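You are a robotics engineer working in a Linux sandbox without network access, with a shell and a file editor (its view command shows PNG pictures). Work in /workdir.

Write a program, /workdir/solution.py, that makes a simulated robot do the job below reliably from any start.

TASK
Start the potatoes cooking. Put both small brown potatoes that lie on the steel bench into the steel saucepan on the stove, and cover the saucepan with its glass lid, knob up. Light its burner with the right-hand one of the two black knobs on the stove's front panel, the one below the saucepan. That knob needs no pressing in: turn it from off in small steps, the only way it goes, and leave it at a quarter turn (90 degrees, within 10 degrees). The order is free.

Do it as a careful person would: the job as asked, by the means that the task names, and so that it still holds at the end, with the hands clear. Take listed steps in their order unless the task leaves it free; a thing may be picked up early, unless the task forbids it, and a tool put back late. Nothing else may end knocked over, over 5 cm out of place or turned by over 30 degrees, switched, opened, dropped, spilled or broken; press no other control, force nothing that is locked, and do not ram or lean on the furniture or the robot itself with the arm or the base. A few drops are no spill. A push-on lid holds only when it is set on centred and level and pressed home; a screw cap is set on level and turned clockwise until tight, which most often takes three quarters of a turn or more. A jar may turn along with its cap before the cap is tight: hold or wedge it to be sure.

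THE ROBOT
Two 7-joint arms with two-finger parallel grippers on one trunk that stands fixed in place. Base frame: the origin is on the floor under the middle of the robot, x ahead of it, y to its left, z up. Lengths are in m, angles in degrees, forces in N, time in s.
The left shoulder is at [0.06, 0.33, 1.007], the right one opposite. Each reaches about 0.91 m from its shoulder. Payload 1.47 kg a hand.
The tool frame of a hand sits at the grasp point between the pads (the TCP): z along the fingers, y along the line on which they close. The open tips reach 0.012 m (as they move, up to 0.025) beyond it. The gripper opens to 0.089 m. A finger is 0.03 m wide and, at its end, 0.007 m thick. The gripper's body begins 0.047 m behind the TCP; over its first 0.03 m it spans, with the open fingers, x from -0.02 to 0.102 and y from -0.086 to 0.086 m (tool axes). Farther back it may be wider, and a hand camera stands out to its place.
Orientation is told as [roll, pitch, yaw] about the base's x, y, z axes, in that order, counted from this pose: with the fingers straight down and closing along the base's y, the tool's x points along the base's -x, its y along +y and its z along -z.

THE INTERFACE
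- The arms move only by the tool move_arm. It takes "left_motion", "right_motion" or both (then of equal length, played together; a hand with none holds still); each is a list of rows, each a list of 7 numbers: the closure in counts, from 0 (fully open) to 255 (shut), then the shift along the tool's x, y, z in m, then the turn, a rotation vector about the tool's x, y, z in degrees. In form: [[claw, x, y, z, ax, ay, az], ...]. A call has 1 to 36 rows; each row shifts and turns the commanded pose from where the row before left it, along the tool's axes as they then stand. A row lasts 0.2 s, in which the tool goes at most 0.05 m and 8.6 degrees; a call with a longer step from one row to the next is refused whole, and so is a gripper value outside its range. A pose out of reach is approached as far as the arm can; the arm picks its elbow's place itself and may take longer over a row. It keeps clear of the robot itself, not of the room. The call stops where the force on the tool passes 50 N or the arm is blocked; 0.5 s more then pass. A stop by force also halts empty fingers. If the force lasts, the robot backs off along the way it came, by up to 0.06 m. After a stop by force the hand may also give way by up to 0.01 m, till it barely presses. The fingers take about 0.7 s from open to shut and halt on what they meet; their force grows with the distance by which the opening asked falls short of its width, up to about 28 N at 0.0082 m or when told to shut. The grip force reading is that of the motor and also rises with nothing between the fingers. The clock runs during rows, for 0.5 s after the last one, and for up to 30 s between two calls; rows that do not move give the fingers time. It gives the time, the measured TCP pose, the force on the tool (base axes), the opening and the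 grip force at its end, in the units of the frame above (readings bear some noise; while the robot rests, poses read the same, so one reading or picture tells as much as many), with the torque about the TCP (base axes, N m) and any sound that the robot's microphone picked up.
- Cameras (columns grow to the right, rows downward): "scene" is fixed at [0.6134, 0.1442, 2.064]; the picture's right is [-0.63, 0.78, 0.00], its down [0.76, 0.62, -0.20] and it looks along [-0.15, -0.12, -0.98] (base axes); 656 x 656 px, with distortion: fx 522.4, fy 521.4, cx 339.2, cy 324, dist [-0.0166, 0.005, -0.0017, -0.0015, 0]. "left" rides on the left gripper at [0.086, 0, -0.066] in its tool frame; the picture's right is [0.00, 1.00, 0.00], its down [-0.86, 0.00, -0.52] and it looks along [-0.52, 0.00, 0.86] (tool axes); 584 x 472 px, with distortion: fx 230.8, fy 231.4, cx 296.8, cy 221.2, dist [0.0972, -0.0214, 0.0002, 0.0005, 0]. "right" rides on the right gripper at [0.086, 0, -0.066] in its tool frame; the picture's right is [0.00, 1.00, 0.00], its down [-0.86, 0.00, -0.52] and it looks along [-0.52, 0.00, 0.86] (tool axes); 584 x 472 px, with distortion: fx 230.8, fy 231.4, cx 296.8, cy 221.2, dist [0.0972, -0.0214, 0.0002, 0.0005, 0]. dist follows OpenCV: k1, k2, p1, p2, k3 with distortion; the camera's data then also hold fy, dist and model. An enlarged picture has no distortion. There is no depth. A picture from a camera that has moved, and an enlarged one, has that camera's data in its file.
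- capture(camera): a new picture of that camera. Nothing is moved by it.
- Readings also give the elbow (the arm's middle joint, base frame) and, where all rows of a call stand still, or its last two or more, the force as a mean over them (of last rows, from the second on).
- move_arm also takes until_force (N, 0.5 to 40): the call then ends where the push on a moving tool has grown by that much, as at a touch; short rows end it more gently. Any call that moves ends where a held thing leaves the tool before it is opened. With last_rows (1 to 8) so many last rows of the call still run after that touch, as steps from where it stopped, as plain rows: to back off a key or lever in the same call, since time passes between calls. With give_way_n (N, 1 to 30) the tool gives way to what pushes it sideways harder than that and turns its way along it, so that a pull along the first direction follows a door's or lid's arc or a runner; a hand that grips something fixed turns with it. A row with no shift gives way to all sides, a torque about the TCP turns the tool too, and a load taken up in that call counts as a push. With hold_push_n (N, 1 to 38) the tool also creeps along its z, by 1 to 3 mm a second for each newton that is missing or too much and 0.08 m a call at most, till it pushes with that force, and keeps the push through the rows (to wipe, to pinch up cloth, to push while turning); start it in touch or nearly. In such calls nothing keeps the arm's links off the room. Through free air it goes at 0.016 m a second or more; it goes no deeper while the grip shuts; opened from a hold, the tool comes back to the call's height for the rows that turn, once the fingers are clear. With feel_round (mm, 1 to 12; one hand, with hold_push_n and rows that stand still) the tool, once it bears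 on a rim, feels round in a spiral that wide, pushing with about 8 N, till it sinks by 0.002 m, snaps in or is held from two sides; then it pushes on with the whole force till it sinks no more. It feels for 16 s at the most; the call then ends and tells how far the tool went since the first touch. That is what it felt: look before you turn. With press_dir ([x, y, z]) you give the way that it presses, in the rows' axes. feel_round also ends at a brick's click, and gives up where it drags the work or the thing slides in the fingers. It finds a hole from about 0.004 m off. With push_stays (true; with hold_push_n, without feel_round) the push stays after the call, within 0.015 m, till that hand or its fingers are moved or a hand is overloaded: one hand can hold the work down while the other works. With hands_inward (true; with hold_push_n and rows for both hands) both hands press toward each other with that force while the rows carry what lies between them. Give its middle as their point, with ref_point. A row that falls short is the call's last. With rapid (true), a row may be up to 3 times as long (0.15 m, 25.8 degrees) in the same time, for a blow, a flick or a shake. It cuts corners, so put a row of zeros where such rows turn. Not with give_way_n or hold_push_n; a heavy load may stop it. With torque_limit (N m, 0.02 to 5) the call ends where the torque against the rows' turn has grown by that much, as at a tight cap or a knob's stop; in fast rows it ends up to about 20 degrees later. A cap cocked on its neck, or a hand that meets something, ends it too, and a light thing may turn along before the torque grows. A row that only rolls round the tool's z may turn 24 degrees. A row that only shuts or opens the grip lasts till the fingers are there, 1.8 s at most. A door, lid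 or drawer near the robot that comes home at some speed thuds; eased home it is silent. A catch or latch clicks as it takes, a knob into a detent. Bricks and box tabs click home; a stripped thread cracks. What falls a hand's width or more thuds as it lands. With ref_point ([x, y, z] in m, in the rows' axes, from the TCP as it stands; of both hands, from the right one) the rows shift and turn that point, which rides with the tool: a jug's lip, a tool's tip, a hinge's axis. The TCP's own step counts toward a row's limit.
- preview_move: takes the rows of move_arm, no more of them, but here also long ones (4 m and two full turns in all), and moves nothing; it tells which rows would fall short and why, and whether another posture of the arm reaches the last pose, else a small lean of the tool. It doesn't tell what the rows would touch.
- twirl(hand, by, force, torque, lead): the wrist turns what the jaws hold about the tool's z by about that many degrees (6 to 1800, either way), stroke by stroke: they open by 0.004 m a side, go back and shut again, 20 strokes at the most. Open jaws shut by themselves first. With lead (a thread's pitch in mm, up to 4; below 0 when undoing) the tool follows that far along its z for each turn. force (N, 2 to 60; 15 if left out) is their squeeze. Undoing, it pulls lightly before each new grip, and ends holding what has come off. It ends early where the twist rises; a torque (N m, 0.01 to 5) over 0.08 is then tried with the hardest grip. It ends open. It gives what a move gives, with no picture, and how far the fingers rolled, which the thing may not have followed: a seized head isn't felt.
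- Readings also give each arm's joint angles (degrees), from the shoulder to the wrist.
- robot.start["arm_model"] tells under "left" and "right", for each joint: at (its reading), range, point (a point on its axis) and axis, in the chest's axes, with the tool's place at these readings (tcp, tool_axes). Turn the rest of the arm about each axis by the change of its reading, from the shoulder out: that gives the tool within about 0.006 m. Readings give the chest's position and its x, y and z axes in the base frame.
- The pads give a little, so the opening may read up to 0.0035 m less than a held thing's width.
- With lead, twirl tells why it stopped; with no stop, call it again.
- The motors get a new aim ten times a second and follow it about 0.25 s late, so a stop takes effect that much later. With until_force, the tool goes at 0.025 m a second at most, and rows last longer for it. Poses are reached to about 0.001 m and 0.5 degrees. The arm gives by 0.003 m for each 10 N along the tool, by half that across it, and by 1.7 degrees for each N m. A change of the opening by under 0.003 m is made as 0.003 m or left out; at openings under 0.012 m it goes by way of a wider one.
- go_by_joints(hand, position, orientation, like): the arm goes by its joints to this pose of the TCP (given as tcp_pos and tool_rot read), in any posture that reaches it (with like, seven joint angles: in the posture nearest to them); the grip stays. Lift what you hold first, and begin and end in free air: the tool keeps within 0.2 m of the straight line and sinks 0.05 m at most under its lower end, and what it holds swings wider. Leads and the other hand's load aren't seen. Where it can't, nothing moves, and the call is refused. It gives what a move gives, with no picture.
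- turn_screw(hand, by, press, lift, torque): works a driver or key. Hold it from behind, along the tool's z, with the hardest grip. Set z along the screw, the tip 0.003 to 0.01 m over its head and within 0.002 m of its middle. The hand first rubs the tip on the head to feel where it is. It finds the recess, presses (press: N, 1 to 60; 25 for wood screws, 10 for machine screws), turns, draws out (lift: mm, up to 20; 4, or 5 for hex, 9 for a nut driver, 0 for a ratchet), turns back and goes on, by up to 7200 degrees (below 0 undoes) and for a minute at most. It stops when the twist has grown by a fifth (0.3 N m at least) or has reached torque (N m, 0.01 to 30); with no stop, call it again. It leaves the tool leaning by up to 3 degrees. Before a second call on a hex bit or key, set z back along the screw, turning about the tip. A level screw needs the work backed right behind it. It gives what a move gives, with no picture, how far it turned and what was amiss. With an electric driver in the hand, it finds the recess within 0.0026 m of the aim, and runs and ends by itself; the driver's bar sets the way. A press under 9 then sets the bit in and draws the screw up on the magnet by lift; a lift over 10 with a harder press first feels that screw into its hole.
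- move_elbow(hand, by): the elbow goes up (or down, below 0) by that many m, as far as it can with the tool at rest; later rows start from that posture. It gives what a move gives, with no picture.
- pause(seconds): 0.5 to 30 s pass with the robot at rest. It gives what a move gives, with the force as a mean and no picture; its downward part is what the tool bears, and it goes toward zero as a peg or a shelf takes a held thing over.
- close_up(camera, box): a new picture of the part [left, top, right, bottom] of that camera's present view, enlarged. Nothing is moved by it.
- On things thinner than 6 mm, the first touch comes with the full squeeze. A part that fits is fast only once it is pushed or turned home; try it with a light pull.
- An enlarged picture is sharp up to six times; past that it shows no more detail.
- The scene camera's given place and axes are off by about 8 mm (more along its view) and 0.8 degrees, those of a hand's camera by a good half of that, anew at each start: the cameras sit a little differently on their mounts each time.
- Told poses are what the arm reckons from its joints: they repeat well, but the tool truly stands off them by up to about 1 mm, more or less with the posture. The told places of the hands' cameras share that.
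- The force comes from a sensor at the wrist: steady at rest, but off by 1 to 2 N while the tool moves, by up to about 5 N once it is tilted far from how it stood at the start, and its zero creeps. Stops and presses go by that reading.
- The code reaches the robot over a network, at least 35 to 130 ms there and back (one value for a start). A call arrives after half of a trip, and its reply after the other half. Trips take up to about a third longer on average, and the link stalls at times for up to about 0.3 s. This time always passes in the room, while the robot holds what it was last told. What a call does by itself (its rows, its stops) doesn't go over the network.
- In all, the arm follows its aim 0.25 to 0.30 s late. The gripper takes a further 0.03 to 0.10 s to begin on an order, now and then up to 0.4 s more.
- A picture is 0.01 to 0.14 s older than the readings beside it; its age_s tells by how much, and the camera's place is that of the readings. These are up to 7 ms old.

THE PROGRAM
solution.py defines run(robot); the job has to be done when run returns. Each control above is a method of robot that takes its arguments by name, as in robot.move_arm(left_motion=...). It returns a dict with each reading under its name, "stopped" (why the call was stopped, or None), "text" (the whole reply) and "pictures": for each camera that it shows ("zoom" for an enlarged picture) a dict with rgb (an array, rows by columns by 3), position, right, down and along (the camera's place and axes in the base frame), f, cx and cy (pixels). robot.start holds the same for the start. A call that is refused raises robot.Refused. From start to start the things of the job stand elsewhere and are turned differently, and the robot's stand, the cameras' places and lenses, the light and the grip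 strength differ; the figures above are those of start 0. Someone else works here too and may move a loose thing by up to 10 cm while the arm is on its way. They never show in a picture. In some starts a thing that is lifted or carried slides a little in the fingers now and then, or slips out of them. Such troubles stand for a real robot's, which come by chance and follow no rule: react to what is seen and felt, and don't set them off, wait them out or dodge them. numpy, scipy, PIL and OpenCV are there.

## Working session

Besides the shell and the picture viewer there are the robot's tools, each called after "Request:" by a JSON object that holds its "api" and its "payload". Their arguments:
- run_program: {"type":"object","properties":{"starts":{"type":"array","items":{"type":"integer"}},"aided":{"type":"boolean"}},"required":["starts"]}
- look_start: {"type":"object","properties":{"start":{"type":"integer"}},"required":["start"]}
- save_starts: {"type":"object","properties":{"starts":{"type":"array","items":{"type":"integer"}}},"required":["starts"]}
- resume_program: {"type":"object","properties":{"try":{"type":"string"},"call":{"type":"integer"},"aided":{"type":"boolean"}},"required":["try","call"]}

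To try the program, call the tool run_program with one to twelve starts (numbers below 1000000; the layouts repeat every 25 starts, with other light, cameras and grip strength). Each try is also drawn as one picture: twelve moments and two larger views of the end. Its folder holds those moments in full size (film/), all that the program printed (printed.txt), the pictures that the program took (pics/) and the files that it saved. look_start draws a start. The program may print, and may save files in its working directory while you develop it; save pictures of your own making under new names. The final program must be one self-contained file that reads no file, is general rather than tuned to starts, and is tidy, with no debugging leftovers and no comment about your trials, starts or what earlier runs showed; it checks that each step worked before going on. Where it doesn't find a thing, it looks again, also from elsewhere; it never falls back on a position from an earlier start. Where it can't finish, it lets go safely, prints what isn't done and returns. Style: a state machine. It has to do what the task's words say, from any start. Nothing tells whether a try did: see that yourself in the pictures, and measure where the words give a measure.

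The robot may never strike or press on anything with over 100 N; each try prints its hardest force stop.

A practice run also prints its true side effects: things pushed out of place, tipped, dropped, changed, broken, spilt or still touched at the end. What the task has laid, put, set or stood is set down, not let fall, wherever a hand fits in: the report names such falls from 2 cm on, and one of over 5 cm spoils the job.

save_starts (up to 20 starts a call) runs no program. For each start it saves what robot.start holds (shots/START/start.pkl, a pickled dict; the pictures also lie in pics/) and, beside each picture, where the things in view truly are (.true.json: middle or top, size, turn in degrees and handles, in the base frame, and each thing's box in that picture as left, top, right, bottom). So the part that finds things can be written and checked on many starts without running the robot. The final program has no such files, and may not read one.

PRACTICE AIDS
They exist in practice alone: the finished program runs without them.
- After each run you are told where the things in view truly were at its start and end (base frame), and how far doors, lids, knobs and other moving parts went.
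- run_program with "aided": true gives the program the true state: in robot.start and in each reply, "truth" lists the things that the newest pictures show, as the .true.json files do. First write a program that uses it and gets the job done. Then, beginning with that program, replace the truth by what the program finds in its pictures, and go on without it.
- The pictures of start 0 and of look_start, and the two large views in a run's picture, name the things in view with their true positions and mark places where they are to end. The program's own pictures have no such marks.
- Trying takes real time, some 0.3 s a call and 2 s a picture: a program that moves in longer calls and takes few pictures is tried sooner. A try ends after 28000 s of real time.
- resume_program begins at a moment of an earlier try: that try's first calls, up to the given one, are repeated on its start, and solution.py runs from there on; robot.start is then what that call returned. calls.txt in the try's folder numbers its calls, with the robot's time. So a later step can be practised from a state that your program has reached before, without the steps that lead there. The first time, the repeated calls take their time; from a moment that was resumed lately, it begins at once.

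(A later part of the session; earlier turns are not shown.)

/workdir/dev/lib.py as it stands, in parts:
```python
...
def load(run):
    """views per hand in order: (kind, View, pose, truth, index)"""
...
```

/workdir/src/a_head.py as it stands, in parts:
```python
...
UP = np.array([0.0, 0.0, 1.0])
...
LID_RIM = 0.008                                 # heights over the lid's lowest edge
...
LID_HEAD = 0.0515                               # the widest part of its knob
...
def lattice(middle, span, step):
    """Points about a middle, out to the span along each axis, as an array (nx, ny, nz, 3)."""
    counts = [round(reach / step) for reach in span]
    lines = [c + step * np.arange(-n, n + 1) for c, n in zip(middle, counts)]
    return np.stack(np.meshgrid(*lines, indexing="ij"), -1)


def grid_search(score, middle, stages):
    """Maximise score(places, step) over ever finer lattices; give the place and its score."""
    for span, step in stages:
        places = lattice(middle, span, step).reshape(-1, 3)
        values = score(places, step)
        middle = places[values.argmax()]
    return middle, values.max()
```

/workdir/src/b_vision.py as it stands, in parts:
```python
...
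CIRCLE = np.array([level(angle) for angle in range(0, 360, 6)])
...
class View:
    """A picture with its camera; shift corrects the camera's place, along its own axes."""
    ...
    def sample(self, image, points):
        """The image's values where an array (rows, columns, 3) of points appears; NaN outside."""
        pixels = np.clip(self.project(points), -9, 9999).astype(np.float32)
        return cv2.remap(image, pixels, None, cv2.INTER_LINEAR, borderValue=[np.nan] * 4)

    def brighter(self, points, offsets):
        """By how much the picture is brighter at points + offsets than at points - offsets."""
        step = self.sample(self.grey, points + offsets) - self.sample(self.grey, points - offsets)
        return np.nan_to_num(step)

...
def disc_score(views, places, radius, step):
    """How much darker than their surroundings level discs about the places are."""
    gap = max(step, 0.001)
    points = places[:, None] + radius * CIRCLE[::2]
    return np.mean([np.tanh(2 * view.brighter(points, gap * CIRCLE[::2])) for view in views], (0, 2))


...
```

```bash
cd /workdir; sed -i 's/places = lattice(middle, span, step).reshape(-1, 3)/places = lattice(middle, span, step).reshape(-1, len(span))/; s/as an array (nx, ny, nz, 3)\./as an array with one index an axis./' src/a_head.py; python3 dev/t_lid.py
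```

```text
73 tilt 0  | head[ 2.5 -0.5 -8.2] c[ 3.8 -0.5 -7.7] n[-3.3  0.1] 0.56 | head[  2.5  -0.8 -10. ] c[ 3.9 -0.9 -9.5] n[-3.6  0.3] 0.55 | head[  2.5  -1.2 -12.5] c[  3.8  -1.5 -12. ] n[-3.4  0.7] 0.53
76 tilt 0  | head[-4.8  3.  -9.2] c[-3.2  2.1 -8.7] n[-3.9  2.3] 0.68 | head[-2.3  2.  -3.8] c[-1.2  0.1 -3.1] n[-2.8  4.9] 0.47 | head[ 0.7 -1.5  0.5] c[-0.2  0.7  1.1] n[ 2.4 -5.7] 0.66
79 tilt 0  | head[13.3 15.5 -5.5] c[10.8 10.7 -4.4] n[ 6.3 12.1] 0.45 | head[-2.2  3.8 -9. ] c[-2.1  3.1 -8.5] n[-0.3  1.6] 0.65 | head[ -2.5   4.5 -10.8] c[ -2.4   3.8 -10.2] n[-0.3  1.9] 0.64
83 tilt 3  | head[ 1.  -0.5 -9.2] c[ 0.3 -0.3 -8.7] n[-0.7 -2.9] 0.69 | head[ 1.3  1.3 -7.5] c[-0.2  1.  -7. ] n[ 1.3 -1.9] 0.54 | head[ 0.8  2.3 -9.5] c[-0.7  1.7 -9. ] n[ 1.3 -1.2] 0.53
85 tilt 3  | head[ 1.  -0.8 -8.7] c[ 0.4  0.1 -8.2] n[-1.  -2.3] 0.70 | head[  0.8  -0.5 -10.8] c[  0.1   0.4 -10.2] n[-1.  -2.3] 0.67 | head[ 1.  -1.  -9.2] c[-0.4  0.3 -8.7] n[ 0.9 -3.2] 0.54
88 tilt 3  | head[ 2.  -0.8 -0.5] c[ 0.7 -1.2  0. ] n[0.8 1. ] 0.63 | head[ 2.  -0.5 -2.5] c[ 0.7 -1.  -2. ] n[0.8 1.4] 0.57 | head[ 3.  -1.  -6.5] c[ 1.1 -1.  -6. ] n[2.2 0.1] 0.50
1 tilt 0  | head[ 2.   1.2 -5.2] c[ 3.6  2.6 -4.6] n[-4.2 -3.5] 0.43 | head[2.2 1.5 7.8] c[2.3 1.7 8.3] n[-0.2 -0.5] 0.43 | head[2.2 1.5 2.5] c[2.2 1.4 3. ] n[-0.   0.2] 0.42
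5 tilt 0  | head[-2.2  1.  -6.8] c[-1.7  0.7 -6.2] n[-1.3  0.6] 0.64 | head[ 0.8 -2.2  1.7] c[ 1.4 -0.4  2.3] n[-1.6 -4.8] 0.67 | head[12.5 18.3 -5.7] c[10.3 13.4 -4.6] n[ 5.7 12.3] 0.43
7 tilt 0  | head[13.  18.5 -5.3] c[11. 13. -4.] n[ 5.1 13.9] 0.48 | head[-2.2  2.5 -9.2] c[-1.7  2.1 -8.7] n[-1.3  1. ] 0.65 | head[ -2.    4.  -11.2] c[ -1.6   3.4 -10.7] n[-0.9  1.6] 0.64
9 tilt 0  | head[-2.7  1.5 -8. ] c[-2.2  1.2 -6.5] n[-1.3  0.6] 0.72 | head[ 0.5 -1.5  0.5] c[ 0.8 -1.4  2. ] n[-0.9 -0.3] 0.68 | head[-2.5  1.  -6.8] c[-1.9  1.8 -5.2] n[-1.5 -1.9] 0.49
11 tilt 0  | head[-18.8 -18.5  -5.8] c[-15.2 -13.4  -4.4] n[ -9.  -12.9] 0.49 | head[-19.3 -18.5  -9.2] c[-15.5 -13.6  -7.9] n[ -9.6 -12.5] 0.49 | head[ 1.2 -0.5 -3.5] c[ 2.  -0.1 -3. ] n[-1.9 -0.9] 0.54
13 tilt 0  | head[-19.5 -18.5  -5.8] c[-16.  -13.4  -4.4] n[ -9. -13.] 0.46 | head[-19.2 -19.3  -8. ] c[-15.9 -13.9  -6.6] n[ -8.6 -13.5] 0.46 | head[-19.5 -20.   -9.8] c[-16.  -14.5  -8.3] n[ -8.8 -14. ] 0.46
15 tilt 1  | head[-3.   1.  -8.3] c[-2.2  1.  -6.7] n[-2. -0.] 0.82 | head[ -2.8   2.8 -10. ] c[-2.1  2.4 -8.5] n[-1.6  1. ] 0.79 | head[ -4.5   1.5 -12.2] c[ -3.5   1.5 -10.7] n[-2.6 -0. ] 0.77
17 tilt 3  | head[-16.  -19.8  -9. ] c[-13.1 -15.2  -6.5] n[ -9.8 -14.1] 0.46 | head[-15.2 -20.5 -10.7] c[-12.7 -15.8  -8.2] n[ -9.  -14.6] 0.46 | head[ 1.   1.5 -9. ] c[-0.4  0.8 -7.5] n[ 1.  -0.7] 0.55
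20 tilt 2  | head[ 1.7  1.3 -8.5] c[ 0.6  1.5 -8. ] n[ 0.3 -0.6] 0.72 | head[  2.    0.5 -11. ] c[  0.7   1.  -10.5] n[ 0.6 -1.3] 0.69 | head[  1.8   1.3 -10.5] c[  0.1   1.6 -10. ] n[ 1.6 -1. ] 0.56
24 tilt 2  | head[ 1.   0.5 -8.7] c[ 0.9  1.  -7.2] n[ 0.3 -1.3] 0.70 | head[ 0.8 -1.5  2. ] c[ 1.4 -0.8  3.5] n[-1.6 -1.9] 0.76 | head[  1.    1.  -11.5] c[  0.5   1.6 -10. ] n[ 1.2 -1.6] 0.59
28 tilt 1  | head[ 1.3  1.  -8.2] c[ 1.1  1.3 -7.7] n[ 0.3 -0.7] 0.72 | head[ 1.5 -1.3  2.5] c[ 1.9 -0.6  3. ] n[-0.9 -1.6] 0.75 | head[  1.    2.  -12.2] c[  0.8   2.1 -11.7] n[ 0.6 -0.3] 0.69
32 tilt 2  | head[ 1.2  1.  -8.7] c[ 1.1  1.4 -8.2] n[ 0.3 -1. ] 0.72 | head[ 1.5 -1.   1.7] c[ 1.9 -0.4  2.3] n[-0.9 -1.6] 0.75 | head[  1.5   1.3 -11.5] c[  0.9   1.8 -11. ] n[ 1.6 -1.3] 0.61
1.699709177017212
```

```bash
cd /workdir; cat > dev/t_lid2.py <<'E'
exec(open('dev/lib.py').read())
D7=load('runs/007_start3'); sh=D7['left_shift']
items=[(i,v,t) for n,v,p,t,i in D7['left'] if i in(73,79,88)]
log=pickle.load(open('runs/008_start3/log.pkl','rb'))
items+=[(i,View(r['pictures']['left'],sh),r['truth']) for i,(n,kw,r) in enumerate(log) if n=='capture' and i in(7,11,13)]
rows=[]
for i,v,T in items:
    t=[t for t in T if t['name']=='saucepan lid'][0]; c=np.array(t['centre'])
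    ang=np.radians(np.arange(0,360,0.4)); C=np.stack([np.cos(ang),np.sin(ang),0*ang],-1)
    rr=np.arange(0.070,0.100,0.0002); a=np.nan_to_num(v.sample(v.rgb,c+(0.008-0.029)*UP+rr[:,None,None]*C))
    for r in(50,100): a[r,::6]=(255,0,0)
    rr=np.arange(0.010,0.030,0.000134)[:150]; b=np.nan_to_num(v.sample(v.rgb,c+0.0225*UP+rr[:,None,None]*C[::2])); b[75,::6]=(255,0,0)
    rows.append(np.hstack([a[:150],b]))
cv2.imwrite('v/a.png',np.vstack(rows)[...,::-1].astype(np.uint8))
E
python3 dev/t_lid2.py
```

```text
(no output)
```

View /workdir/v/a.png

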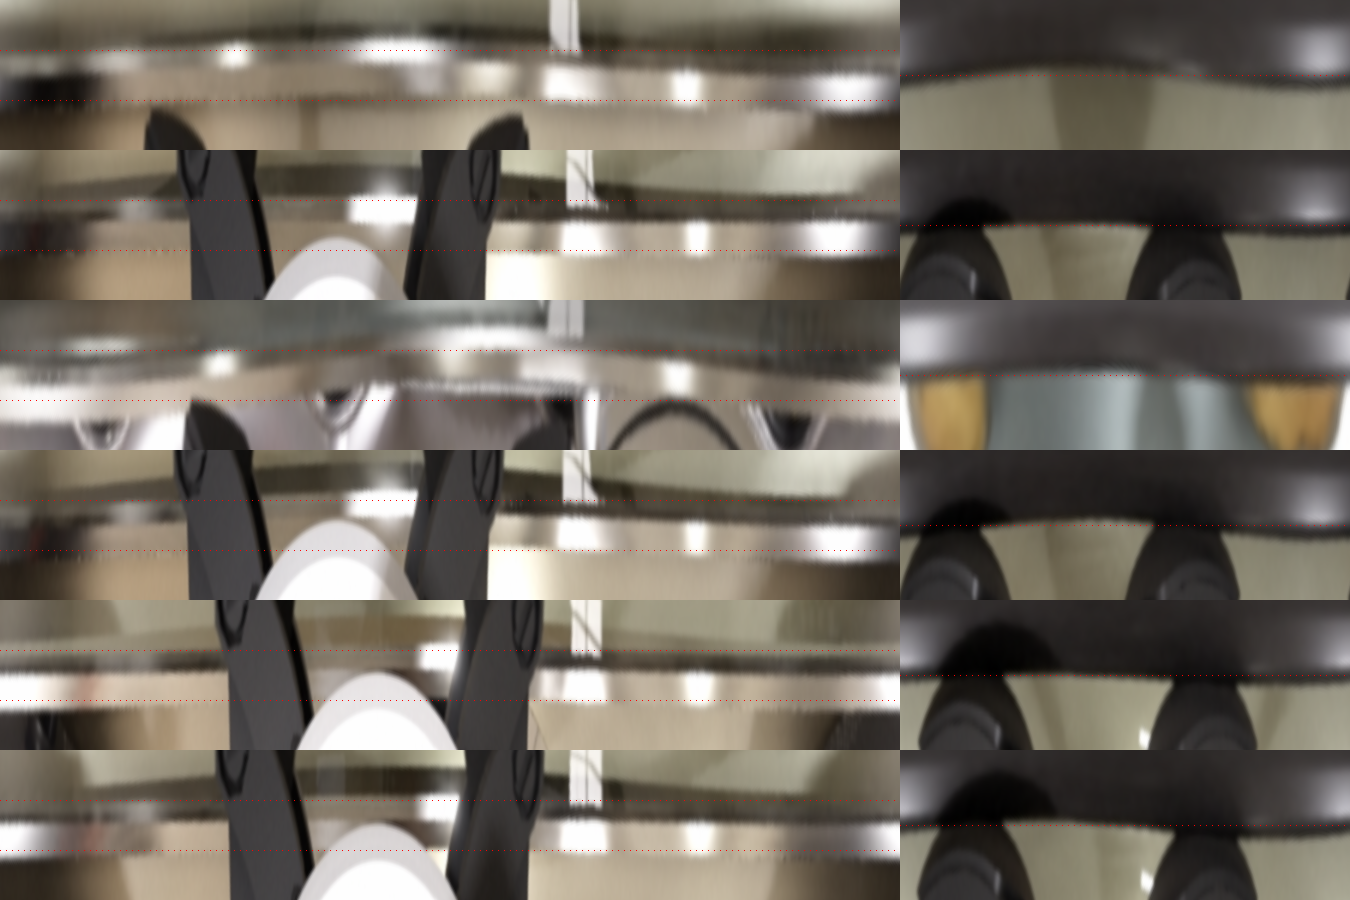

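```bash
cd /workdir; cat > dev/t_lid.py <<'E'
exec(open('dev/lib.py').read())
def lid_axes(swings):
    up=np.c_[-swings,np.sqrt((LID_HEAD-LID_RIM)**2-(swings**2).sum(1))]/(LID_HEAD-LID_RIM)
    x=np.cross((0,1,0),up); x/=np.linalg.norm(x,axis=1,keepdims=True)
    return np.stack([x,np.cross(up,x),up],1)
def fit_lid(view, near, edges=((0.0905,0.008),(0.082,0.011)), hr=0.0205, hw=1.0):
    drop=LID_HEAD-LID_RIM
    def score(values,step):
        axes=lid_axes(values[:,3:]); gap=max(0.7*step,0.0006)
        circle=CIRCLE@axes; tangent=np.cross(UP,CIRCLE)@axes
        s=hw*np.tanh(2*view.brighter(values[:,None,:3]+hr*circle,gap*circle)).mean(1)
        for k,(R,h) in enumerate(edges):
            rim=values[:,None,:3]+(h-LID_HEAD)*axes[:,None,2]+R*circle
            s+=(np.tanh(4*abs(view.brighter(rim,gap*circle)))-np.tanh(4*abs(view.brighter(rim,gap*tangent)))).mean(1)
        return s
    head,_=grid_search(lambda p,s: disc_score([view],p,hr,s), near, [((0.014,0.014,0),0.002),((0.002,0.002,0),0.0005)])
    v,sc=grid_search(score,np.r_[head,0,0],[((0,0,0.008,0.01,0.01),0.001),((0.002,)*5,0.001),((0.001,)*5,0.0005),((0.00025,)*5,0.00025)])
    return v[:3],lid_axes(v[None,3:])[0][2],sc
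if __name__=='__main__':
  D7=load('runs/007_start3'); sh=D7['left_shift']
  items=[(i,v,t) for n,v,p,t,i in D7['left'] if i>72]
  log=pickle.load(open('runs/008_start3/log.pkl','rb'))
  items+=[(i,View(r['pictures']['left'],sh),r['truth']) for i,(n,kw,r) in enumerate(log) if n=='capture'][1:12]
  for i,v,T in items:
    t=[t for t in T if t['name']=='saucepan lid'][0]; hd=np.array(t['handles'][0]); t0=time.time(); s=f"{i} tilt {t['tilt']} "
    for e in (((0.0905,0.008),(0.0835,0.008)),((0.0895,0.010),(0.082,0.011))):
        p,n,sc=fit_lid(v,hd+[0.003,-0.002,0.003],e)
        s+=f" | head{(p-hd)*1000} c{(p-0.0225*n-t['centre'])*1000} n{np.degrees(n[:2])} {sc:.2f}"
    print(s)
  print(time.time()-t0)
E
python3 dev/t_lid.py
```

```text
73 tilt 0  | head[ 1.3 -1.  -0.5] c[ 1.3 -0.9  0. ] n[-0.  -0.3] 1.73 | head[ 1.2 -1.2  0.2] c[ 1.4 -1.1  0.8] n[-0.3 -0.3] 1.72
76 tilt 0  | head[ 0.7 -1.2  1. ] c[ 0.6 -1.   1.5] n[ 0.3 -0.7] 1.69 | head[ 0.5 -1.   0.8] c[ 0.6 -0.9  1.3] n[-0.3 -0.3] 1.70
79 tilt 0  | head[ 0.8 -1.   0.2] c[ 0.6 -0.7  0.8] n[ 0.3 -0.7] 1.65 | head[ 0.7 -0.7  0.2] c[ 0.7 -0.6  0.8] n[-0.  -0.3] 1.67
83 tilt 3  | head[ 1.  -0.8 -0.3] c[ 0.8 -0.8  0.3] n[-2.  -2.3] 1.75 | head[ 1.  -0.8  0. ] c[ 0.9 -0.8  0.5] n[-2.3 -2.3] 1.73
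85 tilt 3  | head[ 1.  -1.3  0. ] c[ 0.9 -0.5  0.5] n[-2.3 -2. ] 1.76 | head[ 1.  -1.3  0. ] c[ 1.  -0.6  0.5] n[-2.6 -1.6] 1.75
88 tilt 3  | head[ 1.8 -0.8 -0.8] c[ 1.7 -0.2 -0.2] n[-2.3 -1.3] 1.68 | head[ 1.5 -0.8 -0.3] c[ 1.5 -0.2  0.3] n[-2.6 -1.3] 1.67
5 tilt 0  | head[ 0.8 -1.8  1. ] c[ 0.8 -1.5  1.5] n[-0.  -0.7] 1.75 | head[ 0.8 -1.8  1. ] c[ 0.9 -1.5  1.5] n[-0.3 -0.7] 1.75
7 tilt 0  | head[ 1.3 -1.   0.5] c[ 1.3 -0.7  1. ] n[-0.  -0.7] 1.71 | head[ 1.3 -1.   0.5] c[ 1.4 -0.7  1. ] n[-0.3 -0.7] 1.71
9 tilt 0  | head[ 0.3 -1.3  0. ] c[ 0.3 -1.   1.5] n[-0.  -0.7] 1.77 | head[ 0.5 -1.3  0.2] c[ 0.5 -1.1  1.8] n[-0.  -0.3] 1.76
11 tilt 0  | head[ 0.3 -0.8  0.8] c[ 0.4 -0.6  1.3] n[-0.3 -0.3] 1.91 | head[ 0.5 -1.   0.8] c[ 0.6 -0.9  1.3] n[-0.3 -0.3] 1.90
13 tilt 0  | head[ 0.5 -1.5  0.5] c[ 0.5 -1.1  1. ] n[-0. -1.] 1.78 | head[ 0.8 -1.3  0.5] c[ 0.8 -1.   1. ] n[-0.  -0.7] 1.77
15 tilt 1  | head[ 0.5 -0.8  0. ] c[ 0.8 -0.5  1.5] n[-0.7 -0.7] 1.88 | head[ 0.8 -0.8  0. ] c[ 1.  -0.5  1.5] n[-0.7 -0.7] 1.87
17 tilt 3  | head[ 0.5 -0.3 -0.5] c[ 0.5 -0.9  1. ] n[-2.6 -1. ] 1.79 | head[ 0.5 -0.3 -0.2] c[ 0.7 -0.9  1.3] n[-3. -1.] 1.79
20 tilt 2  | head[ 1.  -1.  -0.3] c[ 0.5 -0.4  0.3] n[-1.3 -1.6] 1.76 | head[ 1.2 -1.   0. ] c[ 0.8 -0.4  0.5] n[-1.3 -1.6] 1.76
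24 tilt 2  | head[ 0.5 -1.3 -0.5] c[ 1.  -0.5  1. ] n[-1.3 -2. ] 1.76 | head[ 0.5 -1.3 -0.2] c[ 1.1 -0.5  1.3] n[-1.6 -2. ] 1.76
28 tilt 1  | head[ 0.8 -1.   0.2] c[ 1.1 -0.4  0.8] n[-1.  -1.6] 1.74 | head[ 0.8 -1.   0.2] c[ 1.3 -0.4  0.8] n[-1.3 -1.6] 1.75
32 tilt 2  | head[ 1.  -1.  -0.3] c[ 1.4 -0.2  0.3] n[-1. -2.] 1.74 | head[ 1.  -0.8 -0.2] c[ 1.5 -0.1  0.3] n[-1.3 -1.6] 1.74
3.0255239009857178
```

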